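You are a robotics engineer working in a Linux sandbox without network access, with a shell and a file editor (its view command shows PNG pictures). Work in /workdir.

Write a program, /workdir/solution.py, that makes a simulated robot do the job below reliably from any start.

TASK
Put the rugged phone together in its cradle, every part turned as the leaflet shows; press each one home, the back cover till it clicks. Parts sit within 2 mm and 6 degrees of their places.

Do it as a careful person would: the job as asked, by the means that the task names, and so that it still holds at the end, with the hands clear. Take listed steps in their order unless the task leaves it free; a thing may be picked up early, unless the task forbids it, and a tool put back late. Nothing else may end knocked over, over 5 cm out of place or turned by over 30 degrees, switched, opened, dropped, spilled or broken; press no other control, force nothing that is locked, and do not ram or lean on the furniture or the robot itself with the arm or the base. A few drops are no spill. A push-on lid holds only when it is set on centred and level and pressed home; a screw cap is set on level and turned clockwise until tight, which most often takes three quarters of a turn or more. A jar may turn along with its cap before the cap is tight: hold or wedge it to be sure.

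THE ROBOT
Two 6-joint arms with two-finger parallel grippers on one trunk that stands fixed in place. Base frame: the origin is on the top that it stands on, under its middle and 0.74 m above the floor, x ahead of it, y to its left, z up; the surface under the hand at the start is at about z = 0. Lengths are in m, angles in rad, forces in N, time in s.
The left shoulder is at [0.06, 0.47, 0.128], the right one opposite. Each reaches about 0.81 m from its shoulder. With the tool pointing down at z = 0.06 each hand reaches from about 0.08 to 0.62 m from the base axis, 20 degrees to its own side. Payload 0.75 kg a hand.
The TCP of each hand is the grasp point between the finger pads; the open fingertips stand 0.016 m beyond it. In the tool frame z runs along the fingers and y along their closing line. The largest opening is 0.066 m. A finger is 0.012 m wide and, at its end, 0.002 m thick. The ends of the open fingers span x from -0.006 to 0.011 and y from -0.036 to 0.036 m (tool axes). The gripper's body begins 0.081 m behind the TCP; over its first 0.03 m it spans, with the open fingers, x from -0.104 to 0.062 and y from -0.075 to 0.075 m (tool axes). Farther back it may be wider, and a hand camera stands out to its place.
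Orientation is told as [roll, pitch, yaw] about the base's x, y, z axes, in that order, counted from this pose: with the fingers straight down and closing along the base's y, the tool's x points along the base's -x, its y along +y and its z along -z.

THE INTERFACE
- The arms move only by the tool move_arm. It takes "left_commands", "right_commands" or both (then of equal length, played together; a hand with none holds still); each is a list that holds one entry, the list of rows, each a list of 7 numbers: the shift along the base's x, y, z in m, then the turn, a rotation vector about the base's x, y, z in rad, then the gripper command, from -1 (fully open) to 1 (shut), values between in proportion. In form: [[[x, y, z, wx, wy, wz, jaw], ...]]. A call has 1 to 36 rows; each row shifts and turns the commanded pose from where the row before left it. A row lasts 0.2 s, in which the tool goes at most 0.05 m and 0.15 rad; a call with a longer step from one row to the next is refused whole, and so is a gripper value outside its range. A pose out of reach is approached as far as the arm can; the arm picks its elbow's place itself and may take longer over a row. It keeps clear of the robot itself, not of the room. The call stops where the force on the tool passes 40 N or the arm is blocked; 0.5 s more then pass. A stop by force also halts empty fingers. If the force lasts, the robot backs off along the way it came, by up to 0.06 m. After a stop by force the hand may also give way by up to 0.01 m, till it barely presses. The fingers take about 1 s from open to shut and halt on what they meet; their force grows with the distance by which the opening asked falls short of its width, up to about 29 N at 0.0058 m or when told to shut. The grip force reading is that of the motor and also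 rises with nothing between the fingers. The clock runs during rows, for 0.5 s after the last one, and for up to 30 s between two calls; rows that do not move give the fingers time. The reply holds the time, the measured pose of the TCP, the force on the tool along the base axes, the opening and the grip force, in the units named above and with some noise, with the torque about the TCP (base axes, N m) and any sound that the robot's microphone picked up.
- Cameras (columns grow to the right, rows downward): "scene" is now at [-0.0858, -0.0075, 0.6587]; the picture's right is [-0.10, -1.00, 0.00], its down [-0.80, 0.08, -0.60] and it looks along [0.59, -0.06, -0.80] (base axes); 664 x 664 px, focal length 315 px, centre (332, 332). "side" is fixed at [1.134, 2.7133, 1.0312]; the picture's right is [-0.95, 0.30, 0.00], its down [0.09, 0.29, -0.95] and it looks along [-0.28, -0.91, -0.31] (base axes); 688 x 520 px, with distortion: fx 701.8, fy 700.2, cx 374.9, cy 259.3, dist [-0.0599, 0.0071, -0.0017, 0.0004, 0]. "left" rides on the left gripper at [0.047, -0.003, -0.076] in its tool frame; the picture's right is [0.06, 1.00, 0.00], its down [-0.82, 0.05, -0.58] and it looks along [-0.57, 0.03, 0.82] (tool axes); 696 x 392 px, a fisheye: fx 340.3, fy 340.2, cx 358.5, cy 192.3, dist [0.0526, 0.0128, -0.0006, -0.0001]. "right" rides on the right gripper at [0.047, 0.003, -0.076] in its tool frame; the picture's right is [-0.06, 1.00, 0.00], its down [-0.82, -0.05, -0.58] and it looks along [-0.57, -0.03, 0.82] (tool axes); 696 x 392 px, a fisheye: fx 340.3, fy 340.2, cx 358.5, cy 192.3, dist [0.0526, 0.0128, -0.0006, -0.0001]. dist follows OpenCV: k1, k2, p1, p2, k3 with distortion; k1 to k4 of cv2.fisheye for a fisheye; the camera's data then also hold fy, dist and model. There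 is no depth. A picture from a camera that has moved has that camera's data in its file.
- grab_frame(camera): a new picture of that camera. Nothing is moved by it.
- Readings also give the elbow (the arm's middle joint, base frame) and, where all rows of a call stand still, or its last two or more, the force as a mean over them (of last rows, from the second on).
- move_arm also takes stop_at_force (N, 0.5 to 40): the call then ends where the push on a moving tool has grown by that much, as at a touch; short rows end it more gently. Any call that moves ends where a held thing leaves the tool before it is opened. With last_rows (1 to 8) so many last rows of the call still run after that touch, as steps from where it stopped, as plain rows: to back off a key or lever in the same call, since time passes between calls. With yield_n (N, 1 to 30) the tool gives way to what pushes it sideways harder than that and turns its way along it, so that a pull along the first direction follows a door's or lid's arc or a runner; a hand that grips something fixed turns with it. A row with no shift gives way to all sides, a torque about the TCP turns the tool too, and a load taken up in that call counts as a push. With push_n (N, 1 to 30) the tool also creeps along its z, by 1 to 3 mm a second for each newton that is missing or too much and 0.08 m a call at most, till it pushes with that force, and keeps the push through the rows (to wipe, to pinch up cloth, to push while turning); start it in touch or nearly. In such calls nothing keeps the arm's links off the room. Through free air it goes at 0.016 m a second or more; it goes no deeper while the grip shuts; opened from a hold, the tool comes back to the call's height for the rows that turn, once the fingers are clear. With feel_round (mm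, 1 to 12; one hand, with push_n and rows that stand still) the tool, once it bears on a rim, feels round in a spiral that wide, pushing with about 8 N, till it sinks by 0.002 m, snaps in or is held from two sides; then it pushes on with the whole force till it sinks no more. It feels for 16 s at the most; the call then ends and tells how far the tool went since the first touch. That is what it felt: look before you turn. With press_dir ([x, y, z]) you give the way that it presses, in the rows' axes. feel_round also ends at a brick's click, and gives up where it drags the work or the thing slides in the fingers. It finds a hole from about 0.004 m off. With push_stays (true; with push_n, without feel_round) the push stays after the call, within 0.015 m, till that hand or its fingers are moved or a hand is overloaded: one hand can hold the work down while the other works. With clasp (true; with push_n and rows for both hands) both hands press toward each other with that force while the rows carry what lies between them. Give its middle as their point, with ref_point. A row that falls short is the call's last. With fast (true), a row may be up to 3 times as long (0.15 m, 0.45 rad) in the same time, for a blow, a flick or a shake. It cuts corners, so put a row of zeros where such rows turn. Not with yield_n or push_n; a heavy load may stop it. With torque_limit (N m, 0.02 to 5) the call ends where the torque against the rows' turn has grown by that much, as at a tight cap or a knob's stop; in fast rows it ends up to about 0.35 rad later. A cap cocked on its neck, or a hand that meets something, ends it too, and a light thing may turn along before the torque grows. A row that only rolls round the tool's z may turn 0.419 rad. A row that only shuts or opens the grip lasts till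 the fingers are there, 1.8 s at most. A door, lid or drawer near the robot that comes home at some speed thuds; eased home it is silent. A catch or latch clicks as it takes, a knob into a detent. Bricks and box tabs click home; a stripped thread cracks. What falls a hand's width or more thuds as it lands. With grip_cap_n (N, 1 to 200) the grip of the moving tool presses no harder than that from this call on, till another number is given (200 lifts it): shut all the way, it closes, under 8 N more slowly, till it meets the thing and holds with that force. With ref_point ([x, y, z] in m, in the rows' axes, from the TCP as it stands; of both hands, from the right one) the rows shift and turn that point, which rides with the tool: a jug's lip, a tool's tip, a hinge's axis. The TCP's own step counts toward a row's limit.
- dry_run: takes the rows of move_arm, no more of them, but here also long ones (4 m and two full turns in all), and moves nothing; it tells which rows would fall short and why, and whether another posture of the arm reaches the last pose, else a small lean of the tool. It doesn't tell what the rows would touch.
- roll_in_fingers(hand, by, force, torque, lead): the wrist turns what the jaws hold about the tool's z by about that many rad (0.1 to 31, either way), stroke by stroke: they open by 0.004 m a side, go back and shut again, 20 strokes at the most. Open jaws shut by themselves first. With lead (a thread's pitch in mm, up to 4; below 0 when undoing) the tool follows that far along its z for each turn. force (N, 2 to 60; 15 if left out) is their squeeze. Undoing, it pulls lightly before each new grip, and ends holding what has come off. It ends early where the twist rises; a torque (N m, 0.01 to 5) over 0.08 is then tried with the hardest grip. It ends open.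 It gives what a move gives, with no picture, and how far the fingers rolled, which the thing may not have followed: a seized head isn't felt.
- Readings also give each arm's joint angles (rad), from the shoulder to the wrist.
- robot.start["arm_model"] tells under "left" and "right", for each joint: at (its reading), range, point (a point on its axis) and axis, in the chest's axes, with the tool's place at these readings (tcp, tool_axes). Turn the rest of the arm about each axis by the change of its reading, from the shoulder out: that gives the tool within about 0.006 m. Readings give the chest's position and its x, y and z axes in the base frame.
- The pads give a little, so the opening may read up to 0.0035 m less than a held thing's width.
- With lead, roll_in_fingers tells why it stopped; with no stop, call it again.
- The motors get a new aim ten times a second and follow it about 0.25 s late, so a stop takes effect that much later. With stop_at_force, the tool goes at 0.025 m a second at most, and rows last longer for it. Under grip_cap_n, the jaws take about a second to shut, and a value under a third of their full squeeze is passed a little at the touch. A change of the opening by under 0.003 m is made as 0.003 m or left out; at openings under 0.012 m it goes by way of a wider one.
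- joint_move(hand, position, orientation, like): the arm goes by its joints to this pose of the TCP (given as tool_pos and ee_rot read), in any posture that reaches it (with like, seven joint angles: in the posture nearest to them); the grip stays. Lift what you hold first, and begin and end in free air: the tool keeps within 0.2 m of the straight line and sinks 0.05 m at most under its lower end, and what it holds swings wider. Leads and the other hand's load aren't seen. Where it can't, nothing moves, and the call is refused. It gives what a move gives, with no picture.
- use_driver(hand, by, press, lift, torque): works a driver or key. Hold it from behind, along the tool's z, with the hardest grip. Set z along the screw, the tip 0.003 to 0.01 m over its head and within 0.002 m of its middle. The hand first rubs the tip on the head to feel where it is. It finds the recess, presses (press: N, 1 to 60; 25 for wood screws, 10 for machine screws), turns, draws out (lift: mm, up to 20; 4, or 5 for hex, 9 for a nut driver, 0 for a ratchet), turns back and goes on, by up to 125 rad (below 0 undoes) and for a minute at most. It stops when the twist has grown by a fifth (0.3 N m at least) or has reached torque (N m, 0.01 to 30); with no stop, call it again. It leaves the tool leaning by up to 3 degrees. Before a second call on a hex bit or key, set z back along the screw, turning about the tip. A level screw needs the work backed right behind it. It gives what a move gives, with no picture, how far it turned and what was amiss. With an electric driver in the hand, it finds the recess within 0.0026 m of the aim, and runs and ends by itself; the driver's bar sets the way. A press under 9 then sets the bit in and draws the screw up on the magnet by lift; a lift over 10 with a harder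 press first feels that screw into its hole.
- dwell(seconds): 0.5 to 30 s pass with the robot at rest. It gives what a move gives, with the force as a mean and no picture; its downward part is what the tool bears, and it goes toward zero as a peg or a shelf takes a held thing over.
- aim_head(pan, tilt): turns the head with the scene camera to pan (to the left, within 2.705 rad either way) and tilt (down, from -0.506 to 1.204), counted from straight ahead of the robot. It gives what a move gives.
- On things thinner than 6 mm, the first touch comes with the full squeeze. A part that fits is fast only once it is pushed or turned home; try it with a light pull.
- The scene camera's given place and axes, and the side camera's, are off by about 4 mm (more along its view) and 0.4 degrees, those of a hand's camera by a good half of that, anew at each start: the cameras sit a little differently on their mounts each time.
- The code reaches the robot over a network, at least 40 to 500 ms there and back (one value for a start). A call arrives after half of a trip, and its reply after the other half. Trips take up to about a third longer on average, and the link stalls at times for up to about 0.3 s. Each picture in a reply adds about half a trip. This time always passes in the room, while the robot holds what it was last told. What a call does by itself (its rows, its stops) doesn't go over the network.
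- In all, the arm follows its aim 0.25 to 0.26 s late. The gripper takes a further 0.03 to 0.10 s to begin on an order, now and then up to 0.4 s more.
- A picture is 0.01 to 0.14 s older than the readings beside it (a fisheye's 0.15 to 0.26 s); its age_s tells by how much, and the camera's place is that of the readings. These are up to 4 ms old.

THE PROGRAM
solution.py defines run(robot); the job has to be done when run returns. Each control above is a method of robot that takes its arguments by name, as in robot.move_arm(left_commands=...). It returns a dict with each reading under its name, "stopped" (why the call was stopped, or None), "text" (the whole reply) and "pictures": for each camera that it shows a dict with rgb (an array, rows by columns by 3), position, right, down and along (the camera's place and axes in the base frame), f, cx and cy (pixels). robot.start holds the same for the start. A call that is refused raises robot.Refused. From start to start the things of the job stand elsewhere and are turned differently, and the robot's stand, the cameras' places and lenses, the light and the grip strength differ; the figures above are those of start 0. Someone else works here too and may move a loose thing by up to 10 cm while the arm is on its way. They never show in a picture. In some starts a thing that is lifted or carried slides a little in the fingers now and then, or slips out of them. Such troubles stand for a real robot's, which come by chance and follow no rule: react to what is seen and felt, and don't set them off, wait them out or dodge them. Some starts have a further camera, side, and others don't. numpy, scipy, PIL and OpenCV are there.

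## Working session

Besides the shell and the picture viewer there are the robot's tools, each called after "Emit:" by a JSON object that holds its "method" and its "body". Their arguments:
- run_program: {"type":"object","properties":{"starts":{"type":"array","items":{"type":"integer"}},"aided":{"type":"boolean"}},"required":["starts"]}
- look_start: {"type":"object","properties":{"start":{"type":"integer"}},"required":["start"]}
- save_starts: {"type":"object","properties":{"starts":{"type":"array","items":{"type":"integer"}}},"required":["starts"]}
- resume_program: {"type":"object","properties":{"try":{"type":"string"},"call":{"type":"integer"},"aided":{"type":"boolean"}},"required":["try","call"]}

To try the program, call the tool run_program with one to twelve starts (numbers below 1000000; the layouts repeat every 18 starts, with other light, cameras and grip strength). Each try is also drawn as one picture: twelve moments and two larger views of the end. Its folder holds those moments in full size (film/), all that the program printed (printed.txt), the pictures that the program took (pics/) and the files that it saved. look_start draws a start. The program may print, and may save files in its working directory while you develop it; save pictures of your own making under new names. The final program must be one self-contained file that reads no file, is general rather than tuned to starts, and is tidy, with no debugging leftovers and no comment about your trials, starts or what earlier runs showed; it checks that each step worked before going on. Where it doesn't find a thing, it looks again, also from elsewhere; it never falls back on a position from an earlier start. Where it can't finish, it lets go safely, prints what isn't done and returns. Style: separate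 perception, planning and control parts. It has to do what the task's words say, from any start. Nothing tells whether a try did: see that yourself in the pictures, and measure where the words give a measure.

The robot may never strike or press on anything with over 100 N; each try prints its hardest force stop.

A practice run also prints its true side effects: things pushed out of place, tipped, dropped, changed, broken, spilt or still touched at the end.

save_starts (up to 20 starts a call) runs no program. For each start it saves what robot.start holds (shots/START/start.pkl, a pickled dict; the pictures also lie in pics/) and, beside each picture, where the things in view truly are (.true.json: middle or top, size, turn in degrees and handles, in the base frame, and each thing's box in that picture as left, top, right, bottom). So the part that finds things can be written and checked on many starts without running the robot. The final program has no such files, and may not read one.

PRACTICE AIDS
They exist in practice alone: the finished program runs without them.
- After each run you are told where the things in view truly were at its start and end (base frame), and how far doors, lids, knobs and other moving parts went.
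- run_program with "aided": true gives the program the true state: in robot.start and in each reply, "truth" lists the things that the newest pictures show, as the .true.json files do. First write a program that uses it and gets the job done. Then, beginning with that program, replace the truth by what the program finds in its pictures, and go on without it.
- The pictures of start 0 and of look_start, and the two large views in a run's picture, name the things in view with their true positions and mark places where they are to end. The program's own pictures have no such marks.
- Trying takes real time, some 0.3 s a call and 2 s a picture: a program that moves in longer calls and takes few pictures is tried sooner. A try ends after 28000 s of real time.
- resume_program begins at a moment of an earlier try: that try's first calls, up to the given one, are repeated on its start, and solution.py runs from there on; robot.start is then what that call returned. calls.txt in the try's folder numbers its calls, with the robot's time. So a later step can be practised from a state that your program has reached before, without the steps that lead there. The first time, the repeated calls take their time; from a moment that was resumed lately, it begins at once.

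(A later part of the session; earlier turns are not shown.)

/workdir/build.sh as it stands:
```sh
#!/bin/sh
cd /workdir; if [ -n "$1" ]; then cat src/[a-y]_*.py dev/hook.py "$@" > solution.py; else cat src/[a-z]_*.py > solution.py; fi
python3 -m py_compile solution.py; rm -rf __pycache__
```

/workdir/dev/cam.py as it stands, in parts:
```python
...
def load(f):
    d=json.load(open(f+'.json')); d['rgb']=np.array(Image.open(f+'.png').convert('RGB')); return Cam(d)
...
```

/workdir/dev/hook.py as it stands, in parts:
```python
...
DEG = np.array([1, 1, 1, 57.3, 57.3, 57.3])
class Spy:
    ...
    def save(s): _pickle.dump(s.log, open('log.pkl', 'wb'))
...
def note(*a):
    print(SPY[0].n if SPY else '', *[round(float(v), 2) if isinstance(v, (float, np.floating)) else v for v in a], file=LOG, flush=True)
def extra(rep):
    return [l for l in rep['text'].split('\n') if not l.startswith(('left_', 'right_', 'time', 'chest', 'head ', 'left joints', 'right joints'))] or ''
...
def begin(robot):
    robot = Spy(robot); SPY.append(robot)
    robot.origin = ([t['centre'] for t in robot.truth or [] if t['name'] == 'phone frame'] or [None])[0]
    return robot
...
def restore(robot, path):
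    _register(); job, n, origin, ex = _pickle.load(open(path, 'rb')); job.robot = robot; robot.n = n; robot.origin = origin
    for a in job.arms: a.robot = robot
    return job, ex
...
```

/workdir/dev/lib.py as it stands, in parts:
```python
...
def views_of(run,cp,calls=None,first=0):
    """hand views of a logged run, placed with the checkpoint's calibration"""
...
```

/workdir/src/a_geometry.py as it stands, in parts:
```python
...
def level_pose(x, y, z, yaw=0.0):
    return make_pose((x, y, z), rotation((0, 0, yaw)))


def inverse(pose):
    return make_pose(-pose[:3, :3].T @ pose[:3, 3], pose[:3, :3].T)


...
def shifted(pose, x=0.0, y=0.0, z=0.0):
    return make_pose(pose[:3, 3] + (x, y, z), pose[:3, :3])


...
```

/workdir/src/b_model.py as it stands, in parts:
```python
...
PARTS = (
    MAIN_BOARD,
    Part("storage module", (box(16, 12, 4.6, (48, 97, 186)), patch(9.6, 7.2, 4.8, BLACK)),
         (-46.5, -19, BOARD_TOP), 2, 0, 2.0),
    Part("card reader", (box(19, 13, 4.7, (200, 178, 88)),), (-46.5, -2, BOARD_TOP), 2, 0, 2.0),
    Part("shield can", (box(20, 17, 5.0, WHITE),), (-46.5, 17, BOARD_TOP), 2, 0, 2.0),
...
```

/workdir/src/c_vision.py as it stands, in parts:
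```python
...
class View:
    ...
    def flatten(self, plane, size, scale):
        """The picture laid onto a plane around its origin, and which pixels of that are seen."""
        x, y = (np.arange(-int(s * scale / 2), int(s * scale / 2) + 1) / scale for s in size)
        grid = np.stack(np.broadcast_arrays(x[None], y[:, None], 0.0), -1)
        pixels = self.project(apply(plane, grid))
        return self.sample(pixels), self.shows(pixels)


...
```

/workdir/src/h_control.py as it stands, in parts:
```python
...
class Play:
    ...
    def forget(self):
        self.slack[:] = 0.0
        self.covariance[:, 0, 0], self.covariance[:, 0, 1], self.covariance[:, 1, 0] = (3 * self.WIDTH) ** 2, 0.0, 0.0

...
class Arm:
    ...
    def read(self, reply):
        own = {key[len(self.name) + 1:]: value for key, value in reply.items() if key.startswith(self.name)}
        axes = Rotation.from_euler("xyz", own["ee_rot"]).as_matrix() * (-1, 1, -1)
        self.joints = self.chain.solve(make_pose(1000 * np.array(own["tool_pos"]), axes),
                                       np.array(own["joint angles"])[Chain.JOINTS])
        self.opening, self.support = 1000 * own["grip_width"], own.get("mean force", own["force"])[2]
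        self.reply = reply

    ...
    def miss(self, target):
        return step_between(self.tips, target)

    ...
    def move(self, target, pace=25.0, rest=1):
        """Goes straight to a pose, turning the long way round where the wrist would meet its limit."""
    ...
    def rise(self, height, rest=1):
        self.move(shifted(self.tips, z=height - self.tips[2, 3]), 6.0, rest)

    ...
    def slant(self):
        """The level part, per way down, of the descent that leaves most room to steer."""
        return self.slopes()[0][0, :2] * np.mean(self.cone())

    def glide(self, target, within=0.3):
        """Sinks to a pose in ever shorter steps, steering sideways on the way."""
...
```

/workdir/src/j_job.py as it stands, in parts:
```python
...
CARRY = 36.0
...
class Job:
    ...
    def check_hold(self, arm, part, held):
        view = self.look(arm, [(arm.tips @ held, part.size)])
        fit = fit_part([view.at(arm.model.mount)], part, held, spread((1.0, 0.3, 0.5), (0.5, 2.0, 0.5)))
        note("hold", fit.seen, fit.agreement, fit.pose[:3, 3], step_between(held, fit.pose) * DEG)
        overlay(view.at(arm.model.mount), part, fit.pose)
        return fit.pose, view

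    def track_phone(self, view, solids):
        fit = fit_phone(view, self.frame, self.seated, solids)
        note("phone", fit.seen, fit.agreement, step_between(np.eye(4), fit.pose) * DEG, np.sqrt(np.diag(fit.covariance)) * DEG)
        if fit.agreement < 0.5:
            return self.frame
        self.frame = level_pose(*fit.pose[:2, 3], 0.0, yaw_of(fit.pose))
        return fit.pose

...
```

Emit:
{"method": "run_program", "body": {"starts": [1,2,3,4], "aided": true}}

```text
start 1: the program ran to its end; ended at 1187 s after 841 calls; force stops 0; side effects: none; picture: runs/018_start1/film.png
truly, at the start (base frame, m): phone main board middle [0.38, 0.185, 0.02], turned -82.0 degrees; earpiece middle [0.245, 0.245, 0.021], turned -15.0 degrees; earphone socket middle [0.22, -0.14, 0.021], turned -76.0 degrees; loudspeaker middle [0.29, -0.13, 0.021], turned -20.0 degrees; coin motor middle [0.38, -0.075, 0.021], turned -90.0 degrees; rugged battery middle [0.39, -0.005, 0.021], turned -85.0 degrees; shield can middle [0.405, 0.115, 0.02], turned -100.0 degrees; card reader middle [0.38, 0.065, 0.02], turned -78.0 degrees; storage module middle [0.4, 0.245, 0.02], turned -10.0 degrees; main camera middle [0.28, 0.17, 0.022], turned -75.0 degrees; wide camera middle [0.32, 0.235, 0.022], turned -102.0 degrees; front camera middle [0.215, 0.18, 0.021], turned -70.0 degrees; charging board middle [0.385, -0.135, 0.021], turned -100.0 degrees; back cover middle [0.205, -0.264, 0.02], turned -130.0 degrees; phone work board middle [0.305, 0.02, 0.009], turned -90.0 degrees; phone frame middle [0.26, 0.02, 0.014], turned -90.0 degrees
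truly, at the end (base frame, m): phone main board middle [0.259, 0.064, 0.017], turned -90.0 degrees; earpiece middle [0.233, 0.091, 0.018], turned -90.0 degrees; loudspeaker middle [0.275, -0.035, 0.018], turned -90.0 degrees; coin motor middle [0.243, -0.035, 0.018], turned -90.0 degrees; rugged battery middle [0.259, 0.012, 0.018], turned -90.0 degrees; shield can middle [0.276, 0.066, 0.021], turned -90.0 degrees; card reader middle [0.257, 0.066, 0.021], turned -90.0 degrees; storage module middle [0.24, 0.066, 0.021], turned -91.0 degrees; main camera middle [0.284, 0.092, 0.019], turned -89.0 degrees; wide camera middle [0.265, 0.092, 0.019], turned -90.0 degrees; front camera middle [0.249, 0.092, 0.018], turned -90.0 degrees; charging board middle [0.27, -0.054, 0.018], turned -90.0 degrees; back cover middle [0.259, 0.02, 0.026], turned -90.0 degrees; phone frame middle [0.259, 0.02, 0.014], turned -90.0 degrees; phone work board middle [0.305, 0.02, 0.009], turned -90.0 degrees; yellow small plug middle [0.206, 0.401, 0.009], turned 90.0 degrees

start 2: the program ran to its end; ended at 663 s after 392 calls; force stops 1, the hardest at 41 N; side effects: none; picture: runs/018_start2/film.png
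truly, at the start (base frame, m): phone main board middle [0.38, 0.185, 0.02], turned -82.0 degrees; earpiece middle [0.245, 0.245, 0.021], turned -15.0 degrees; earphone socket middle [0.22, -0.14, 0.021], turned -76.0 degrees; loudspeaker middle [0.29, -0.13, 0.021], turned -20.0 degrees; coin motor middle [0.38, -0.075, 0.021], turned -90.0 degrees; rugged battery middle [0.39, -0.005, 0.021], turned -85.0 degrees; shield can middle [0.405, 0.115, 0.02], turned -100.0 degrees; card reader middle [0.38, 0.065, 0.02], turned -78.0 degrees; storage module middle [0.4, 0.245, 0.02], turned -10.0 degrees; main camera middle [0.28, 0.17, 0.022], turned -75.0 degrees; wide camera middle [0.32, 0.235, 0.022], turned -102.0 degrees; front camera middle [0.215, 0.18, 0.021], turned -70.0 degrees; charging board middle [0.385, -0.135, 0.021], turned -100.0 degrees; back cover middle [0.292, -0.259, 0.02], turned 38.0 degrees; phone work board middle [0.305, 0.02, 0.009], turned -90.0 degrees; phone frame middle [0.26, 0.02, 0.014], turned -90.0 degrees
truly, at the end (base frame, m): phone main board middle [0.261, 0.065, 0.017], turned -90.0 degrees; earpiece middle [0.245, 0.245, 0.021], turned -15.0 degrees; earphone socket middle [0.22, -0.14, 0.021], turned -76.0 degrees; loudspeaker middle [0.29, -0.13, 0.021], turned -20.0 degrees; coin motor middle [0.38, -0.075, 0.021], turned -90.0 degrees; rugged battery middle [0.39, -0.005, 0.021], turned -85.0 degrees; shield can middle [0.278, 0.066, 0.021], turned -90.0 degrees; card reader middle [0.259, 0.066, 0.021], turned -90.0 degrees; storage module middle [0.242, 0.066, 0.021], turned -90.0 degrees; main camera middle [0.28, 0.17, 0.022], turned -75.0 degrees; wide camera middle [0.275, 0.086, 0.024], turned -5.0 degrees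; front camera middle [0.215, 0.18, 0.021], turned -70.0 degrees; charging board middle [0.385, -0.135, 0.021], turned -100.0 degrees; back cover middle [0.292, -0.259, 0.02], turned 38.0 degrees; phone frame middle [0.26, 0.02, 0.014], turned -90.0 degrees; phone work board middle [0.305, 0.02, 0.009], turned -90.0 degrees
wide camera ion.py", line 851, in send
    raise Setback(f"the {self.name} arm was stopped: {reply['stopped']}")
sol.Setback: the left arm was stopped: stopped in row 2 (left hand): the force on the tool passed its limit at 41 N (the readings are from after the stop); the commanded pose is now the measured one

start 3: the program ran to its end; ended at 979 s after 713 calls; force stops 1, the hardest at 43 N; side effects: rp sim is still touched; rp front is still touched; picture: runs/018_start3/film.png
truly, at the start (base frame, m): phone main board middle [0.43, 0.135, 0.02], turned -82.0 degrees; earpiece middle [0.295, 0.195, 0.021], turned -15.0 degrees; earphone socket middle [0.27, -0.19, 0.021], turned -76.0 degrees; loudspeaker middle [0.34, -0.18, 0.021], turned -20.0 degrees; coin motor middle [0.43, -0.125, 0.021], turned -90.0 degrees; rugged battery middle [0.44, -0.055, 0.021], turned -85.0 degrees; shield can middle [0.455, 0.065, 0.02], turned -100.0 degrees; card reader middle [0.43, 0.015, 0.02], turned -78.0 degrees; storage module middle [0.45, 0.195, 0.02], turned -10.0 degrees; main camera middle [0.33, 0.12, 0.022], turned -75.0 degrees; wide camera middle [0.37, 0.185, 0.022], turned -102.0 degrees; front camera middle [0.265, 0.13, 0.021], turned -70.0 degrees; charging board middle [0.435, -0.185, 0.021], turned -100.0 degrees; back cover middle [0.301, -0.31, 0.02], turned 85.0 degrees; phone work board middle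 [0.355, -0.03, 0.009], turned -90.0 degrees; phone frame middle [0.31, -0.03, 0.014], turned -90.0 degrees
truly, at the end (base frame, m): phone main board middle [0.307, 0.011, 0.019], turned -83.0 degrees; earpiece middle [0.283, 0.041, 0.018], turned -90.0 degrees; earphone socket middle [0.27, -0.19, 0.021], turned -76.0 degrees; loudspeaker middle [0.34, -0.18, 0.021], turned -20.0 degrees; rugged battery middle [0.44, -0.055, 0.021], turned -85.0 degrees; shield can middle [0.327, 0.016, 0.022], turned -83.0 degrees; card reader middle [0.299, 0.035, 0.023], turned -76.0 degrees; storage module middle [0.288, 0.011, 0.024], turned -83.0 degrees; main camera middle [0.335, 0.041, 0.019], turned -90.0 degrees; wide camera middle [0.316, 0.041, 0.019], turned -89.0 degrees; front camera middle [0.305, 0.036, 0.033], turned -89.0 degrees; charging board middle [0.435, -0.185, 0.021], turned -100.0 degrees; back cover middle [0.301, -0.31, 0.02], turned 85.0 degrees; phone frame middle [0.31, -0.031, 0.014], turned -90.0 degrees; phone work board middle [0.355, -0.03, 0.009], turned -90.0 degrees; blue staff t-shirt middle [0.523, -0.502, 0.044], its own corners (two of the hem, then the upper outer ends) [[0.515, -0.408, 0.003], [0.542, -0.512, 0.002], [0.394, -0.421, 0.012], [0.582, -0.433, 0.001]], the middle of its top edge [0.491, -0.612, 0.004], 12% lying open
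front camera ion.py", line 851, in send
    raise Setback(f"the {self.name} arm was stopped: {reply['stopped']}")
sol.Setback: the left arm was stopped: stopped in row 2 (left hand): the force on the tool passed its limit at 43 N (the readings are from after the stop); the commanded pose is now the measured one

start 4: the program ran to its end; ended at 1301 s after 948 calls; force stops 0; side effects: none; picture: runs/018_start4/film.png
truly, at the start (base frame, m): phone main board middle [0.38, 0.185, 0.02], turned -82.0 degrees; earpiece middle [0.245, 0.245, 0.021], turned -15.0 degrees; earphone socket middle [0.22, -0.14, 0.021], turned -76.0 degrees; loudspeaker middle [0.29, -0.13, 0.021], turned -20.0 degrees; coin motor middle [0.38, -0.075, 0.021], turned -90.0 degrees; rugged battery middle [0.39, -0.005, 0.021], turned -85.0 degrees; shield can middle [0.405, 0.115, 0.02], turned -100.0 degrees; card reader middle [0.38, 0.065, 0.02], turned -78.0 degrees; storage module middle [0.4, 0.245, 0.02], turned -10.0 degrees; main camera middle [0.28, 0.17, 0.022], turned -75.0 degrees; wide camera middle [0.32, 0.235, 0.022], turned -102.0 degrees; front camera middle [0.215, 0.18, 0.021], turned -70.0 degrees; charging board middle [0.385, -0.135, 0.021], turned -100.0 degrees; back cover middle [0.32, -0.235, 0.02], turned 0.0 degrees; phone work board middle [0.305, 0.02, 0.009], turned -90.0 degrees; phone frame middle [0.26, 0.02, 0.014], turned -90.0 degrees
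truly, at the end (base frame, m): phone main board middle [0.259, 0.064, 0.017], turned -90.0 degrees; earpiece middle [0.233, 0.091, 0.018], turned -90.0 degrees; loudspeaker middle [0.276, -0.035, 0.018], turned -90.0 degrees; coin motor middle [0.243, -0.034, 0.018], turned -77.0 degrees; rugged battery middle [0.259, 0.012, 0.018], turned -90.0 degrees; shield can middle [0.276, 0.066, 0.021], turned -89.0 degrees; card reader middle [0.257, 0.066, 0.021], turned -90.0 degrees; storage module middle [0.24, 0.066, 0.021], turned -90.0 degrees; main camera middle [0.285, 0.092, 0.019], turned -90.0 degrees; wide camera middle [0.266, 0.092, 0.019], turned -91.0 degrees; front camera middle [0.25, 0.092, 0.018], turned -91.0 degrees; charging board middle [0.27, -0.054, 0.018], turned -90.0 degrees; back cover middle [0.26, 0.02, 0.026], turned -90.0 degrees; phone frame middle [0.26, 0.02, 0.014], turned -90.0 degrees; phone work board middle [0.305, 0.02, 0.009], turned -90.0 degrees; yellow small plug middle [0.206, 0.401, 0.009], turned 90.0 degrees
```

```bash
cd /workdir; for s in 2; do grep -v 'look \|lean\|CHECK' runs/018_start$s/notes.txt | tail -50 | cut -c1-200; done
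```

```text
309 moved [-0.52 -1.8  -2.85  0.08  0.24 -0.2 ]
310 first 0.91 69.4 1.0 [-215.44   59.89   16.92] 78.0
315 glide [-0.43  0.71 -0.4   0.44 -0.52 -0.04]
316 second 138.8 0.99 [-215.3    59.8    16.88] 78.12
321 glide [ 0.49  0.36 -0.1   0.32 -0.39  0.04]
322 grip 12.9 13.9 [ 0.47  0.46  1.21  0.16 -0.1  -0.05]
324 hold 44.2 0.84 [-0.65  0.1   3.58] [-0.29  0.1   0.09  0.01 -0.21  0.04]
327 hold 44.5 0.81 [-0.79  0.07  3.66] [-0.13 -0.02  0.08  0.05 -1.02 -0.07]
327 phone 73.28 0.93 [-0.7  -0.76 -0.07 -0.01  0.01 -0.08] [0.14 0.09 0.17 0.08 0.07 0.08]
333 glide [-1.05 -0.47 -2.58 -0.39  1.73 -0.46]
335 turn [  1.93   0.41 -24.52   0.13  -0.03  -0.17]
337 hold 44.5 0.9 [-1.02  0.08  3.65] [-0.24  0.   -0.01  0.02 -1.11 -0.02]
337 phone 73.73 0.93 [-0.7  -0.69  0.04 -0.01  0.02 -0.07] [0.14 0.09 0.17 0.08 0.07 0.08]
341 glide [ 0.37  0.59 -3.14  0.1   1.04 -0.02]
344 hold 44.5 0.89 [-1.03  0.08  3.66] [-0.01  0.    0.02  0.03 -0.37 -0.02]
344 phone 75.53 0.95 [-0.65 -0.61  0.03 -0.02  0.01 -0.02] [0.15 0.09 0.17 0.08 0.07 0.08]
349 glide [-1.12 -0.73 -2.75 -0.32  1.01  0.24]
352 hold 44.5 0.97 [-1.01  0.04  3.72] [ 0.02 -0.04  0.06  0.02  0.38 -0.05]
352 phone 72.68 0.94 [-0.42 -0.49  0.   -0.01  0.02 -0.08] [0.15 0.09 0.18 0.08 0.07 0.08]
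357 glide [ 0.51 -0.13 -2.83 -0.24  0.26 -0.3 ]
360 hold 44.5 0.93 [-1.05  0.03  3.77] [-0.04 -0.01  0.05  0.08 -0.05 -0.1 ]
360 phone 72.68 0.95 [-0.51 -0.13 -0.02 -0.01  0.02 -0.07] [0.15 0.09 0.18 0.08 0.07 0.08]
364 glide [ 0.12  1.37 -3.07  0.05  0.    0.14]
366 sink [  2.72   1.87 -21.94   0.37  -0.29  -0.04] 0.1 [0.6, 0.2, -2.0] 
367 sink [  2.3    1.48 -22.13   0.38  -0.18   0.02] 0.7 [0.5, -1.0, -1.4] 
368 relaxed [  2.41   1.47 -22.43   0.38  -0.18   0.02] 0.2
369 released 20.1 [  3.38   0.89 -23.48   0.25  -0.47   0.06] 
370 risen [  2.02  -0.13 -14.75   0.11  -0.39   0.14]
372 phone 213.94 0.82 [-0.5  -0.33 -0.06 -0.02  0.04 -0.08] [0.12 0.05 0.14 0.08 0.07 0.06]
372 seated 69.4 0.32 [ 0.1  -0.11 -0.17 -0.29 -1.14  1.16] (array([  4.  ,   7.  ,   3.  , 131.01]), 'tilt', 90)
392 EXC Traceback (most recent call last):
  File "solution.py", line 1203, in run
    arm, held, seat = job.pick(part); checkpoint(job, (held, seat)); job.place(arm, part, held, seat); checkpoint(job)
                                                                     ~~~~~~~~~^^^^^^^^^^^^^^^^^^^^^^^
  File "solution.py", line 1114, in place
    self.press(arm, part, seat, target)
    ~~~~~~~~~~^^^^^^^^^^^^^^^^^^^^^^^^^
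  File "solution.py", line 1134, in press
    note("glide", arm.glide(shifted(spot, z=2), 0.5) * DEG, arm.opening); keep_trace(arm)
                  ~~~~~~~~~^^^^^^^^^^^^^^^^^^^^^^^^^
  File "solution.py", line 932, in glide
    self.shift(slant * down + astray * np.clip(abs(astray), 0.5, 0.9), down)
    ~~~~~~~~~~^^^^^^^^^^^^^^^^^^^^^^^^^^^^^^^^^^^^^^^^^^^^^^^^^^^^^^^^^^^^^^
  File "solution.py", line 917, in shift
    self.send([np.r_[turn @ (way @ ways), 0, 0, 0] / 2] * 2)
    ~~~~~~~~~^^^^^^^^^^^^^^^^^^^^^^^^^^^^^^^^^^^^^^^^^^^^^^^
  File "solution.py", line 851, in send
    raise Setback(f"the {self.name} arm was stopped: {reply['stopped']}")
sol.Setback: the left arm was stopped: stopped in row 2 (left hand): the force on the tool passed its limit at 41 N (the readings are from after the stop); the commanded pose is now the measured one
```

```bash
cd /workdir; grep -v 'look \|lean\|CHECK' runs/018_start3/notes.txt | head -48 | cut -c1-200
```

```text
52 found []
52 truth main board (array([0.22, 0.42, 0.  , 1.57]), 'tilt', 0)
52 pick main board left [ 0.  0. -1.] [ 0. -1.  0.]
53 moved [ 2.69 -0.51  3.17  0.26 -0.28 -0.05]
54 first 0.69 331.3 0.88 [-164.83  120.11   16.67] 8.08
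59 glide [-0.21  0.36 -0.77  0.07 -0.21 -0.08]
60 second 662.6 0.82 [-164.73  120.3    16.46] 8.12
64 glide [-0.03  0.18 -0.17  0.19 -0.29 -0.03]
65 grip 27.7 29.0 [ 0.76 -0.18  1.66  0.06 -0.25 -0.11]
67 hold 273.3 0.78 [-0.05  0.04  0.17] [-0.34  0.04  0.23  0.69 -0.73 -0.39]
69 turn [ -0.67   0.21 -24.92  -0.14   0.13   0.5 ]
71 hold 274.3 0.76 [-0.11  0.01  0.09] [-0.06 -0.03 -0.08  0.58 -0.29  0.07]
71 phone 60.9 0.97 [ 0.01  0.04 -0.04 -0.    0.01  0.03] [0.09 0.07 0.16 0.08 0.07 0.06]
76 glide [-0.44  0.21 -2.98 -0.46  0.59  0.5 ]
77 sink [-0.24  0.21 -2.67 -0.46  0.59  0.5 ] 2.7 [-1.4, 0.4, 5.7] 
78 sink [-0.34  0.21 -2.67 -0.46  0.59  0.5 ] 2.9 [-0.2, 1.3, 5.9] 
79 sink [-0.67 -0.02 -2.66 -0.51  0.7   0.56] 4.3 [-0.4, -0.3, 7.3] 
80 relaxed [-0.8  -0.03 -2.66 -0.51  0.82  0.55] 1.8
81 released 35.0 [ 2.87 -3.81 -2.61 -0.64  0.42  0.15] 
82 risen [  2.29  -3.07 -11.99  -0.39   0.42   0.11]
84 phone 102.1 0.98 [-0.14  0.2   0.13 -0.    0.01 -0.04] [0.08 0.07 0.14 0.08 0.07 0.06]
84 seated 331.3 0.77 [-0.34 -1.01  1.19 -4.93  0.53  0.4 ] (array([0., 0., 0., 0.]), 'tilt', 0)
89 glide [ 0.48  1.24 -0.32  0.16 -0.65  0.01] 0.0
100 phone 88.2 1.0 [-0.58 -0.23  0.08  0.01  0.01  0.02] [0.07 0.07 0.14 0.08 0.07 0.06]
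100 seated 331.3 0.79 [-0.08 -0.   -0.53 -0.08 -0.21  0.1 ] (array([0., 0., 0., 0.]), 'tilt', 0)
100 truth storage module (array([ 0.04, -0.44,  0.  ,  2.86]), 'tilt', 0)
100 pick storage module left [ 0.  0. -1.] [ 0. -1.  0.]
101 moved [-0.82 -0.97  0.38 -0.41  0.22  0.43]
102 first 0.73 54.6 0.95 [-224.94  140.01   16.98] 80.1
107 glide [-0.13 -0.29 -1.26  0.19 -0.31 -0.71]
108 second 109.2 0.81 [-224.93  139.95   16.79] 80.07
111 glide [-0.02  0.18 -0.13  0.13 -0.27 -0.79]
112 grip 14.7 16.0 [-0.07  0.5   0.14  0.27 -0.18 -0.85]
114 hold 36.3 0.77 [-0.37 -0.14  1.87] [-0.22 -0.14  0.01 -0.01  0.99 -0.03]
117 hold 36.3 0.83 [-0.27  0.07  1.73] [ 0.09  0.21 -0.14  0.03  0.28  0.04]
117 phone 93.53 0.86 [-0.54 -0.26  0.12  0.02  0.02  0.01] [0.11 0.09 0.15 0.08 0.08 0.07]
122 glide [-0.68 -1.21 -2.11 -0.04  0.69  0.61]
125 hold 36.3 0.85 [-0.21  0.03  1.61] [ 0.06 -0.05 -0.12 -0.01  0.1   0.02]
125 phone 98.13 0.86 [-0.8   0.25  0.21  0.02  0.    0.01] [0.1  0.08 0.16 0.08 0.08 0.07]
133 glide [ 0.64 -0.74 -1.76 -0.4   1.41 -0.25]
136 hold 36.3 0.8 [-0.13  0.11  1.58] [ 0.08  0.08 -0.03 -0.    0.62  0.04]
136 phone 101.63 0.74 [-0.6   0.21  0.1   0.   -0.   -0.1 ] [0.1  0.08 0.16 0.08 0.07 0.07]
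144 glide [ 0.31  0.04 -2.69  0.21  0.79  0.2 ]
145 sink [ 0.53  0.07 -1.31  0.32  0.73  0.19] 0.1 [0.1, 1.5, 1.3] 
146 sink [ 0.53 -0.03 -1.31  0.32  0.73  0.19] 1.7 [-1.4, 1.7, 2.9] 
147 sink [-0.11 -0.39 -0.99  0.21  0.9   0.14] 2.4 [-0.9, 2.3, 3.6] 
148 sink [-0.53 -0.64 -0.87  0.09  1.02  0.14] 3.2 [-0.9, 2.6, 4.4] 
149 sink [-0.97 -0.85 -0.67  0.09  1.13  0.15] 8.3 [-0.5, -0.4, 9.5] 
```

```bash
cd /workdir; grep -v 'look \|CHECK' runs/018_start3/notes.txt | sed -n '57,190p' | grep -v 'hold\|phone\|first\|second\|moved' | cut -c1-170
```

```text
150 relaxed [-1.07 -0.85 -0.77  0.09  1.13  0.15] 6.0
151 released 21.8 [-0.86 -0.87 -0.36  0.03  1.14  0.26] 
152 risen [  0.38  -0.54 -10.02   0.28   0.33  -0.1 ]
154 seated 54.6 0.96 [ 0.33  0.46  0.73  1.1   0.27 -0.14] (array([ 0.5, -0. ,  1.3,  0. ]), 'tilt', 0)
160 glide [ 0.89  0.1   0.01 -0.14  0.02 -0.04] 0.0
161 lean 5 [ 0.67  0.01 -1.4  -0.08  0.08  0.07] 5.48 [0.0, 0.06, 5.78] 
162 lean 10 [ 1.89  0.18 -1.03  0.09 -0.09 -0.05] 10.42 [-0.63, -0.17, 10.72] 
163 lean 15 [ 1.87  0.17 -0.22  0.09 -0.03  0.06] 13.58 [0.13, -1.26, 13.88] ['heard: snap']
164 lean 20 [ 1.96  0.17 -0.12  0.09 -0.04 -0.17] 17.61 [0.55, -2.37, 17.91] 
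165 lean 25 [ 1.97  0.17 -0.12  0.09 -0.04 -0.05] 22.0 [0.86, -2.93, 22.3] 
166 lean 30 [ 1.95  0.31 -0.05  0.2  -0.04 -0.16] 25.91 [0.91, -3.49, 26.21] 
167 lean 5 [ 1.56 -0.   -0.29  0.38 -0.44 -0.04] 7.15 [-2.45, 3.43, 7.45] 
168 lean 0 [ 1.33 -0.23 -0.48  0.32 -0.32 -0.04] 4.96 [-0.69, -0.29, 5.26] 
171 seated 54.6 0.83 [ 0.19  0.12  0.91  0.03 -0.13  0.32] (array([-0.5,  1. ,  0.3,  0. ]), 'tilt', 0)
171 truth card reader (array([-0.18,  0.01,  0.  , -0.86]), 'tilt', 0)
171 pick card reader left [ 0.    0.14 -0.99] [0.   0.99 0.14]
179 glide [-6.5  -5.04 -0.72 -0.27  0.33 -0.24]
184 glide [-3.88 -3.89  2.38 -0.06 -0.15 -0.33]
185 grip 18.0 19.0 [ 2.77 -4.53  5.48  0.49 -1.14 -0.91]
214 glide [-4.05 -2.07 -3.74 -3.64  3.43 -2.28]
216 turn [ 1.53 18.38 -8.63  1.73 -1.98  0.76]
217 turn [ -3.49  15.15 -19.9    0.86  -0.57   1.27]
218 turn [  0.63   0.26 -24.51   0.08  -0.23   0.45]
244 glide [-0.49 -0.83 -3.7  -0.78  0.02 -0.7 ]
271 glide [-2.29 -1.34 -4.07 -1.47  1.07 -0.65]
298 glide [-4.12 -1.84 -4.07 -1.46  1.8   0.13]
325 glide [-1.3  -0.72 -3.85 -1.14  2.01 -0.47]
327 sink [  0.93   2.5  -11.49  -0.37   0.74  -0.03] -0.3 [-0.5, 0.3, -1.5] 
328 sink [  1.29   1.3  -11.79  -0.37   0.87  -0.01] -0.7 [-0.1, -0.6, -1.9] 
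329 relaxed [  1.72   1.41 -12.09  -0.37   0.75  -0.03] -0.5
330 released 24.6 [  0.97   1.08 -13.19  -0.42   0.98  -0.04] 
331 risen [  1.42   1.24 -14.69  -0.36   0.75  -0.06]
333 seated 34.1 0.8 [-0.21 -0.29 -0.2  -0.03  0.6  -0.53] (array([-0.5 ,  3.  ,  0.3 , 90.01]), 'tilt', 90)
340 glide [-3.52 -0.47  0.92 -0.3   1.03  0.46] 0.0
341 lean 5 [-3.48 -0.63 -0.97 -0.42  1.27  0.6 ] 3.95 [-0.8, -2.03, 13.75] 
342 lean 10 [-3.23 -0.74 -0.97 -0.42  1.39  0.73] 5.94 [0.42, -4.6, 15.74] 
343 lean 15 [-2.81 -0.69 -1.18 -0.3   1.27  0.66] 7.43 [0.47, -3.87, 17.23] 
344 lean 20 [-2.7  -0.69 -1.08 -0.3   1.27  0.6 ] 14.17 [-0.07, -3.66, 23.97] 
345 lean 25 [-2.61 -0.67 -0.98 -0.25  1.27  0.6 ] 19.3 [-0.15, -3.52, 29.1] 
346 lean 30 [-2.61 -0.67 -0.88 -0.25  1.27  0.6 ] 25.29 [0.38, -5.97, 35.09] 
347 lean 5 [-2.58 -0.78 -1.18 -0.3   1.16  0.65] 3.12 [-1.91, -1.58, 12.92] 
348 lean 0 [-2.56 -0.87 -1.28 -0.3   1.05  0.75] -2.24 [-2.01, 0.46, 7.56] 
351 seated 39.7 0.66 [-0.26  0.4  -0.1  -0.14 -0.8  -0.74] (array([-4.5 ,  5.  ,  0.3 , 95.01]), 'tilt', 6)
351 truth shield can (array([   0.54,    0.37,    0.  , -177.16]), 'tilt', 0)
351 pick shield can left [-0.   -0.07 -1.  ] [ 0.    1.   -0.07]
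358 glide [ 0.49  1.04 -0.78 -0.12  0.04 -0.17]
362 glide [ 0.66  0.02  0.21  0.02 -0.1  -0.13]
363 grip 18.7 20.0 [ 1.17  0.31  0.7   0.23 -0.55 -0.14]
376 glide [-1.44 -2.98 -2.65 -0.67  0.14 -0.47]
388 glide [ 0.25 -3.48 -2.97 -0.65  0.43 -0.88]
399 glide [ 0.23 -4.12 -2.59 -0.86  1.07 -0.96]
409 glide [-1.62 -0.93 -2.93 -0.69  1.13  0.27]
417 glide [-0.3  -0.5  -2.94 -0.17  0.89 -0.21]
419 sink [ -0.1   -1.39 -18.47  -0.09   0.    -0.16] 0.0 [-0.1, 0.1, -1.4] 
420 sink [ -0.95  -0.93 -18.86  -0.15   0.23  -0.02] -0.3 [1.9, -3.4, -1.7] 
421 relaxed [ -1.07  -0.86 -20.95  -0.26   0.35  -0.01] -0.2
422 released 25.7 [ -1.56   0.24 -21.25  -0.26   0.34  -0.12] 
423 risen [ -1.93  -0.25 -18.72  -0.43   0.62  -0.12]
425 seated 47.25 0.83 [ 0.49  0.91  1.01  2.    0.64 -2.34] (array([  0.5 ,   0.  ,   1.3 , 178.01]), 'tilt', 4)
431 glide [ 0.65  0.16 -0.47  0.35  0.1  -0.06] 0.0
432 lean 5 [ 0.25  0.27 -1.42  0.12  0.2  -0.23] 6.87 [1.42, -1.4, 7.87] 
433 lean 10 [ 0.28  0.21 -1.3   0.01  0.49 -0.22] 12.28 [2.32, -2.79, 13.28] 
434 lean 15 [ 0.45  0.38 -1.29 -0.05  0.6  -0.22] 14.17 [2.57, -3.44, 15.17] 
435 lean 20 [ 0.48  0.41 -1.3   0.01  0.48 -0.22] 17.31 [1.88, -1.57, 18.31] 
436 lean 25 [ 0.58  0.49 -1.19 -0.05  0.48 -0.34] 22.49 [3.57, -4.91, 23.49] 
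437 lean 30 [ 0.68  0.49 -1.19 -0.05  0.48 -0.34] 27.55 [4.22, -6.21, 28.55] 
438 lean 5 [ 0.68  0.48 -1.42  0.12  0.08 -0.36] 6.88 [0.87, -0.42, 7.88] 
439 lean 0 [ 0.59  0.46 -1.41  0.06  0.08 -0.25] 5.3 [1.35, -2.31, 6.3] 
442 seated 47.25 0.84 [ 0.08  0.62  0.84  1.94  0.32 -2.57] (array([ -0.5 ,   0.  ,   1.3 , 178.01]), 'tilt', 3)
442 truth wide camera (array([ -0.1 ,  -0.27,   0.  , -89.15]), 'tilt', 0)
442 pick wide camera left [ 0.  0. -1.] [0. 1. 0.]
449 glide [ 0.51  0.25 -1.11 -0.09 -0.2  -0.67]
455 glide [ 0.65 -0.23  0.98  0.01 -0.25 -0.25]
456 grip 12.8 13.9 [ 1.43 -0.5   1.58  0.11 -0.26 -0.14]
466 glide [-0.42 -0.17 -2.89  0.01  0.71 -0.84]
467 sink [ 0.03 -0.3  -1.55 -0.11  0.71 -0.74] 3.7 [1.4, -2.2, 5.9] 
468 sink [-0.06 -0.2  -1.55 -0.11  0.71 -0.74] 3.3 [1.3, -1.0, 5.5] 
469 sink [-0.06 -0.2  -1.55 -0.11  0.71 -0.74] 3.3 [1.0, -0.8, 5.5] 
470 sink [-0.26 -0.21 -1.46 -0.11  0.71 -0.74] 5.3 [0.5, -0.5, 7.5] 
471 relaxed [-0.5  -0.22 -1.45 -0.11  0.83 -0.74] 5.0
472 released 19.8 [ 0.95  0.69  1.15 -0.12  0.64 -0.87] 
473 risen [ 2.87  2.62 -5.72  0.53 -0.38 -0.83]
475 seated 69.4 0.84 [ 0.01 -0.04  0.52  0.21  1.28  0.92] (array([ -0.  ,  -1.  ,   1.  , -89.01]), 'tilt', 0)
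483 glide [ 0.38 -0.2  -0.32 -0.73  1.17  0.06] 0.0
484 lean 5 [ 0.98 -0.13 -1.1  -0.8   1.17  0.16] 5.57 [0.11, -2.09, 7.27] 
485 lean 10 [ 1.16 -0.1  -0.92 -0.68  1.18  0.21] 9.44 [0.29, -1.41, 11.14] 
486 lean 15 [ 1.16 -0.2   0.08 -0.68  1.18  0.21] 12.44 [0.29, -2.07, 14.14] ['heard: snap']
487 lean 20 [ 1.28 -0.21  0.18 -0.68  1.13  0.33] 17.17 [0.66, -2.36, 18.87] 
488 lean 25 [ 1.43 -0.21  0.19 -0.68  1.29  0.2 ] 22.66 [1.83, -4.4, 24.36] 
489 lean 30 [ 1.66 -0.1   0.29 -0.68  1.18  0.2 ] 26.03 [2.97, -5.8, 27.73] 
490 lean 5 [ 1.53 -0.11 -0.01 -0.68  1.29  0.2 ] 6.32 [0.03, -1.09, 8.02] 
491 lean 0 [ 1.62 -0.   -0.16 -0.45  0.89  0.17] -0.12 [-1.62, 2.05, 1.58] 
```

```bash
cd /workdir; cat dev/an18.py; cat > dev/an19.py <<'EOF'
exec(open('/workdir/dev/lib.py').read())
T=pickle.load(open(sys.argv[1]+'/traces.pkl','rb'))
for n,arm,cone,tr in T:
    if int(sys.argv[2])<=n<=int(sys.argv[3]):
        print(n,arm,np.array(cone)); print((tr*[1,1,1,1000,1000,1000]).T.round(1))
EOF
python3 dev/an19.py runs/018_start3 180 215; python3 dev/an19.py runs/018_start3 370 420
```

```text
import pickle,sys
from plot import *
T=pickle.load(open(sys.argv[1]+'/traces.pkl','rb')); ims=[]
for n,h,c,t in T[:int(sys.argv[2]) if len(sys.argv)>2 else 40]:
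    ims.append(panel([(t[:,2],t[:,0]),(t[:,2],t[:,1])],230,170,title='%d %s %.2f %.2f'%(n,h[0],*c),xr=(-22,2),yr=(-4,3)))
sheet(ims,8); E=np.array([t[-1] for *_,t in T]); print(E.mean(0).round(2),E.std(0).round(2),abs(E).max(0),np.mean([len(t[3]) for t in T]))
184 left [-0.08  0.18]
[[ -6.   -7.5  -9.3  -8.9  -8.2  -7.8  -7.7  -6.2  -5.4]
 [ -0.8  -0.9  -0.8  -0.5  -0.3   0.1   0.   -0.6  -0.9]
 [-20.5 -10.3  -9.4  -2.7  -0.7  -3.5  -3.3  -1.1   2.4]
 [ -4.2  -4.2  -9.9  -4.6  -4.7  -4.7  -4.7  -3.4  -1.1]
 [  4.1   4.2  11.9   6.    5.8   5.8   5.8  -0.9  -2.6]
 [ -1.8  -0.2  -2.2  -1.7  -4.1  -4.4  -4.5  -3.9  -5.7]]
214 left [-0.41  0.21]
[[  0.5  -0.1  -1.7  -2.3  -2.9  -3.3  -3.9  -4.5  -4.8  -4.9  -5.   -5.   -4.9  -4.8  -4.6  -4.6  -4.5  -4.4  -4.4  -4.4  -4.4  -4.4  -4.5  -4.5  -4.6]
 [  1.1   1.    0.4  -0.3  -0.7  -1.8  -2.2  -3.   -3.5  -3.8  -3.7  -3.5  -3.2  -2.9  -2.7  -2.4  -1.9  -1.7  -1.4  -1.3  -1.1  -0.9  -0.8  -0.5  -0.4]
 [-13.5 -13.2  -9.7  -9.5  -9.2  -8.2  -7.5  -6.2  -4.1  -2.5  -2.1  -2.1  -1.8  -1.8  -1.7  -1.7  -1.7  -1.7  -1.6  -1.6  -1.5  -1.2  -1.1  -1.   -1. ]
 [  1.9   1.9  -0.2  -4.2  -9.2 -16.3 -21.3 -28.4 -32.6 -35.8 -38.  -41.2 -43.3 -47.5 -49.6 -50.7 -52.8 -52.8 -56.  -58.  -60.1 -60.3 -61.3 -63.5 -63.4]
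 [ -1.7   0.4   2.4   5.4  14.5  17.5  26.   29.9  34.5  39.1  44.3  44.9  46.4  47.1  50.8  50.6  50.2  50.1  51.8  51.6  53.4  54.   54.   59.7  59.8]
 [  3.4   5.7   5.7   5.9   8.9   9.    4.1   3.3  -0.3  -4.8 -13.  -17.9 -22.6 -24.6 -26.  -29.  -33.1 -33.1 -34.8 -36.9 -37.6 -41.5 -41.5 -41.7 -39.7]]
376 left [-0.3   0.21]
[[  2.2   0.6   0.2  -2.2  -2.2  -2.6  -2.6  -2.8  -2.7]
 [  0.6   0.5   0.1  -0.   -0.4  -0.7  -1.   -1.5  -1.9]
 [-10.5  -7.5  -4.6  -4.6  -3.2  -2.1  -1.6  -0.9   0.4]
 [  1.4   1.4   2.3  -3.5  -3.6  -5.6  -8.6 -10.7 -11.7]
 [-13.3 -12.2 -13.2  -2.1  -1.3   0.8   0.8   1.6   2.5]
 [ -3.   -1.1  -1.4  -0.7  -2.7  -1.8  -2.   -5.1  -8.2]]
388 left [-0.31  0.21]
[[  0.8  -0.9   0.1  -0.2  -0.9  -1.1  -1.   -1.   -1.4  -1.4]
 [  0.8   0.9   0.1   0.   -2.   -2.5  -2.4  -2.6  -2.9  -3.2]
 [-10.5  -8.5  -5.4  -3.3  -1.8  -1.5  -1.4  -1.2  -0.4   0. ]
 [  1.9  -1.    0.9   0.8  -3.2  -4.2  -4.2  -6.2  -9.3 -11.3]
 [ -2.4   4.7   2.5   2.6   6.5   8.3   8.1   8.    7.8   7.6]
 [  5.3   6.6   4.    5.8   1.8  -3.1  -7.1  -8.2 -12.3 -15.4]]
399 left [-0.31  0.21]
[[ -0.3  -2.1  -3.6  -2.4  -2.3  -1.2  -1.3  -1.5  -1.8]
 [  1.9   0.6  -1.1  -0.2   0.5  -2.9  -3.3  -3.7  -3.7]
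 [-15.2 -10.4  -9.2  -4.5  -3.4  -1.   -0.4  -0.5   0.4]
 [ -3.6  -3.6  -8.6  -7.7  -7.8  -9.  -11.  -13.  -15.1]
 [  8.7   9.7  19.8  19.5  19.4  18.4  19.3  18.1  18.7]
 [  2.5   2.2   0.7   0.   -0.1  -3.6  -5.7 -10.8 -16.8]]
409 left [-0.31  0.21]
[[ -0.5  -0.7  -2.9  -3.7  -3.3  -2.2  -2.5  -1.8]
 [  5.4   0.7  -0.5  -0.8   0.4   0.7   0.4  -0. ]
 [-15.9 -12.9 -10.5  -7.   -4.3  -1.2  -0.9   0.1]
 [-12.7  -6.8 -10.8 -12.8 -11.9 -12.  -12.  -12.1]
 [ 11.7   9.2  14.2  17.2  19.8  17.7  19.8  19.7]
 [  6.9   7.7   6.8   7.6   4.5   4.9   5.    4.8]]
417 left [-0.31  0.21]
[[ -2.   -3.8  -4.8  -2.2  -1.6  -0.5]
 [ -1.7   1.9   0.6  -0.1  -0.5  -0.3]
 [-17.5 -15.6 -10.8  -4.2  -2.    0.1]
 [ -2.4  -7.3  -7.4  -6.8  -4.9  -3. ]
 [  9.2  18.7  20.8  16.6  17.7  15.5]
 [ -1.8  -3.3  -1.6  -3.   -1.2  -3.6]]
```

```bash
cd /workdir; grep CHECK -B1 runs/017_start0/notes.txt | grep -v CHECK | grep hold | cut -c1-60; grep ' pick ' runs/017_start0/notes.txt | cut -c1-90; cat > dev/x9.py <<'EOF'
def run(robot):
    robot = begin(robot)
    job, (held, seat) = restore(robot, '/workdir/runs/017_start0/cp456.pkl')
    part = PARTS[6]; arm = job.arms[0]
    job.seated = {[p for p in PARTS if p.name == k.name][0]: v for k, v in job.seated.items()}
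    try:
        arm.move(shifted(job.frame @ seat @ inverse(held), z=CARRY - seat[2, 3]), rest=2)
        for off in ((1, 0), (0, 1), (-1, 0), (0, -1), (1, 1), (-1, -1), (1, -1), (-1, 1)):
            target = job.frame @ seat @ inverse(held)
            arm.move(shifted(target, z=24), pace=8)
            arm.move(shifted(target, *(-arm.slant() * 11), 14), pace=8, rest=2)
            held, view = job.check_hold(arm, part, held)
            target = job.track_phone(view, [(arm.tips @ held, part.size)]) @ seat @ inverse(held)
            arm.glide(shifted(target, *off, 2.5))
            note('before', off, arm.miss(target) * DEG)
            rep = robot.move_arm(left_commands=[[[0, 0, 0, 0, 0, 0, 1.0]] * 2], push_n=5, feel_round=2.5)
            arm.read(rep); arm.play.forget()
            note('after', arm.miss(target) * DEG, rep['left_force'], rep['stopped'], extra(rep), rep['time'])
            arm.rise(target[2, 3] + 24)
    except Exception: print(_tb.format_exc())
    robot.save()
EOF
./build.sh dev/x9.py
```

```text
67 hold 275.3 0.77 [-0.31  0.04  1.31] [ 0.08  0.04  0.07 -0
128 hold 37.3 0.72 [-0.57 -0.06  1.62] [-0.01 -0.06  0.13  0
179 hold 19.55 0.98 [ 0.57 -0.    2.07] [ 0.06 -0.    0.18  
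264 hold 22.95 0.91 [-1.32 -0.   -0.28] [ 0.16 -0.    0.15  
322 hold 45.2 0.94 [0.08 0.03 5.04] [-0.2   0.03  0.19 -0.04
372 hold 56.5 0.85 [-0.73 -0.01  4.79] [ 0.15 -0.01 -0.14 -0
456 hold 28.25 0.99 [-0.08  0.04  3.98] [0.04 0.04 0.15 0.01
512 hold 20.55 0.95 [-0.2   0.05  3.76] [-0.2   0.05 -0.    
566 hold 55.2 0.99 [-0.03 -0.07  3.41] [-0.25 -0.07  0.05 -0
629 hold 65.5 0.95 [-1.85 -0.09 -0.28] [-0.62 -0.09 -0.01  0
700 hold 31.4 1.0 [0.24 0.03 3.62] [ 0.09  0.03  0.   -0.02 
768 hold 81.65 0.97 [ 0.56 -0.    3.8 ] [-0.3  -0.    0.1   
846 hold 186.2 0.8 [0.49 0.04 2.99] [ 0.25  0.04 -0.71 -0.07
915 hold 107.75 0.91 [ 0.67 -0.09 11.6 ] [-0.17 -0.09  0.12 
52 pick main board left [ 0.  0. -1.] [ 0. -1.  0.]
111 pick storage module left [ 0.  0. -1.] [ 0. -1.  0.]
163 pick card reader left [ 0.  0. -1.] [ 0. -1.  0.]
249 pick shield can left [ 0.  0. -1.] [0. 1. 0.]
307 pick wide camera left [ 0.  0. -1.] [0. 1. 0.]
358 pick main camera left [ 0.  0. -1.] [ 0. -1.  0.]
441 pick earpiece left [ 0.  0. -1.] [0. 1. 0.]
494 pick front camera left [ 0.  0. -1.] [ 0. -1.  0.]
549 pick earphone socket right [ 0.  0. -1.] [ 0. -1.  0.]
613 pick charging board right [ 0.  0. -1.] [ 1. -0.  0.]
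684 pick coin motor right [ 0.  0. -1.] [ 1. -0.  0.]
753 pick loudspeaker right [ 0.  0. -1.] [ 1. -0.  0.]
831 pick battery right [-0.22  0.   -0.97] [ 0.97 -0.   -0.22]
900 pick back cover right [ 0.  0. -1.] [0. 1. 0.]
```

Emit:
{"method": "resume_program", "body": {"try": "017_start0", "call": 456, "aided": true}}

```text
start 0: the program ran to its end; ended at 979 s after 81 calls; force stops 0; side effects: rp ear is still touched; picture: runs/019_start0/film.png
truly, at the start (base frame, m): phone main board middle [0.43, 0.185, 0.02], turned -82.0 degrees; earpiece middle [0.295, 0.245, 0.021], turned -15.0 degrees; earphone socket middle [0.27, -0.14, 0.021], turned -76.0 degrees; loudspeaker middle [0.34, -0.13, 0.021], turned -20.0 degrees; coin motor middle [0.43, -0.075, 0.021], turned -90.0 degrees; rugged battery middle [0.44, -0.005, 0.021], turned -85.0 degrees; shield can middle [0.455, 0.115, 0.02], turned -100.0 degrees; card reader middle [0.43, 0.065, 0.02], turned -78.0 degrees; storage module middle [0.45, 0.245, 0.02], turned -10.0 degrees; main camera middle [0.33, 0.17, 0.022], turned -75.0 degrees; wide camera middle [0.37, 0.235, 0.022], turned -102.0 degrees; front camera middle [0.265, 0.18, 0.021], turned -70.0 degrees; charging board middle [0.435, -0.135, 0.021], turned -100.0 degrees; back cover middle [0.332, -0.258, 0.02], turned -179.0 degrees; phone frame middle [0.31, 0.02, 0.014], turned -90.0 degrees; phone work board middle [0.355, 0.02, 0.009], turned -90.0 degrees
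truly, at the end (base frame, m): phone main board middle [0.31, 0.065, 0.017], turned -90.0 degrees; earpiece middle [0.284, 0.094, 0.035], turned -90.0 degrees; earphone socket middle [0.27, -0.14, 0.021], turned -76.0 degrees; loudspeaker middle [0.34, -0.13, 0.021], turned -20.0 degrees; rugged battery middle [0.44, -0.005, 0.021], turned -85.0 degrees; shield can middle [0.327, 0.067, 0.021], turned -90.0 degrees; card reader middle [0.308, 0.067, 0.021], turned -90.0 degrees; storage module middle [0.291, 0.067, 0.021], turned -91.0 degrees; main camera middle [0.336, 0.092, 0.019], turned -90.0 degrees; wide camera middle [0.317, 0.093, 0.019], turned -91.0 degrees; front camera middle [0.265, 0.18, 0.021], turned -70.0 degrees; charging board middle [0.435, -0.135, 0.021], turned -100.0 degrees; back cover middle [0.332, -0.258, 0.02], turned -179.0 degrees; phone frame middle [0.31, 0.021, 0.014], turned -90.0 degrees; phone work board middle [0.355, 0.02, 0.009], turned -90.0 degrees; blue staff t-shirt middle [0.523, -0.452, 0.044], its own corners (two of the hem, then the upper outer ends) [[0.515, -0.358, 0.003], [0.542, -0.462, 0.002], [0.394, -0.371, 0.012], [0.582, -0.383, 0.001]], the middle of its top edge [0.491, -0.562, 0.004], 12% lying open
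```

```bash
cd /workdir; grep -v 'look\|hold' runs/019_start0/notes.txt | cut -c1-330
```

```text
460 phone 155.75 0.93 [-0.27 -0.39  0.29 -0.01  0.    0.14] [0.07 0.07 0.14 0.08 0.07 0.06]
466 before (1, 0) [-0.95  0.19 -2.62 -0.44  0.29  0.5 ]
467 after [-0.86  0.31  0.64 -0.83  0.39  1.04] [1.4, -1.2, 5.0] None ['the left tool went since the first touch: [-0.0003, 0.0003, -0.002]'] 768.2
471 phone 151.31 0.94 [-0.18  0.03  0.01 -0.    0.01  0.62] [0.07 0.07 0.14 0.08 0.07 0.06]
476 before (0, 1) [-0.2  -1.02 -2.69 -0.43  0.2   0.11]
477 after [ 0.11 -1.03  0.8  -0.54  0.15 -0.27] [-4.9, 5.6, 8.8] None ['the left tool went since the first touch: [0.0002, 0.0005, -0.0021]'] 797.8
481 phone 150.91 0.94 [-0.28  0.12  0.18 -0.01  0.01  0.14] [0.08 0.07 0.14 0.08 0.07 0.06]
486 before (-1, 0) [ 1.33 -1.12 -2.77 -0.09  0.17 -0.71]
487 after [-0.39 -0.73  1.05  0.1   0.05  0.22] [-5.2, 5.0, 9.3] None ['the left tool went since the first touch: [0.0003, 0.0, -0.0013]'] 827.9
491 phone 151.43 0.93 [0.11 0.48 0.04 0.   0.02 0.15] [0.07 0.07 0.14 0.08 0.07 0.06]
496 before (0, -1) [ 1.33  1.51 -2.5   0.19 -0.13 -0.06]
497 after [ 0.3   0.59  1.18 -0.02 -0.04  1.04] [-2.8, 4.2, 8.0] None ['the left tool went since the first touch: [-0.0004, 0.0005, -0.0004]'] 857.6
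501 phone 152.03 0.96 [-0.28 -0.49  0.09  0.    0.02 -0.02] [0.08 0.07 0.14 0.08 0.07 0.06]
506 before (1, 1) [-0.48  0.18 -2.24 -0.16  0.14 -0.67]
507 after [-0.39 -0.43  1.05 -0.31  0.23  0.27] [-2.7, 2.8, 5.4] None ['the left tool went since the first touch: [0.0003, 0.0008, -0.0017]'] 887.6
511 phone 148.64 0.94 [-0.43 -0.03  0.15 -0.01  0.02  0.04] [0.08 0.07 0.14 0.08 0.07 0.06]
516 before (-1, -1) [ 1.07  1.05 -1.85  0.04  0.01 -0.36]
517 after [ 0.29  0.7   1.47 -0.05  0.62  1.02] [-2.5, 2.6, 7.6] None ['the left tool went since the first touch: [-0.0003, 0.0004, 0.0]'] 917.4
521 phone 152.32 0.94 [-0.28 -0.31  0.06  0.    0.03 -0.  ] [0.08 0.07 0.14 0.08 0.07 0.06]
525 before (1, -1) [-0.53  1.95 -2.76 -0.05 -0.16 -0.64]
526 after [-0.36  0.37  1.35 -0.16  0.11 -0.22] [-2.9, 5.0, 8.3] None ['the left tool went since the first touch: [0.0012, 0.0007, -0.0019]'] 946.3
530 phone 151.04 0.94 [-0.15 -0.18  0.04 -0.    0.03  0.29] [0.07 0.07 0.14 0.08 0.07 0.06]
535 before (-1, 1) [ 2.24 -1.62 -2.66 -0.11 -0.07  0.55]
536 after [-0.67 -0.91  1.39  0.06  0.23  0.84] [-1.3, 0.9, 4.8] None ['the left tool went since the first touch: [-0.0007, -0.0024, -0.0025]'] 975.9
```

```bash
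cd /workdir; cat > dev/an20.py <<'EOF'
exec(open('/workdir/dev/lib.py').read())
job,V=views_of('runs/017_start0','cp52.pkl',calls=[11,13,36,38,111])
ims=[]
for n in (13,38):
    v=V[n][0]; im,seen=v.flatten(level_pose(-45 if n==13 else 45,0,16),(100,90),7); ims.append(im[::-1])
Image.fromarray(np.hstack(ims).clip(0,255).astype(np.uint8)).save('pics/a.png')
EOF
python3 dev/an20.py
```

```text
(no output)
```

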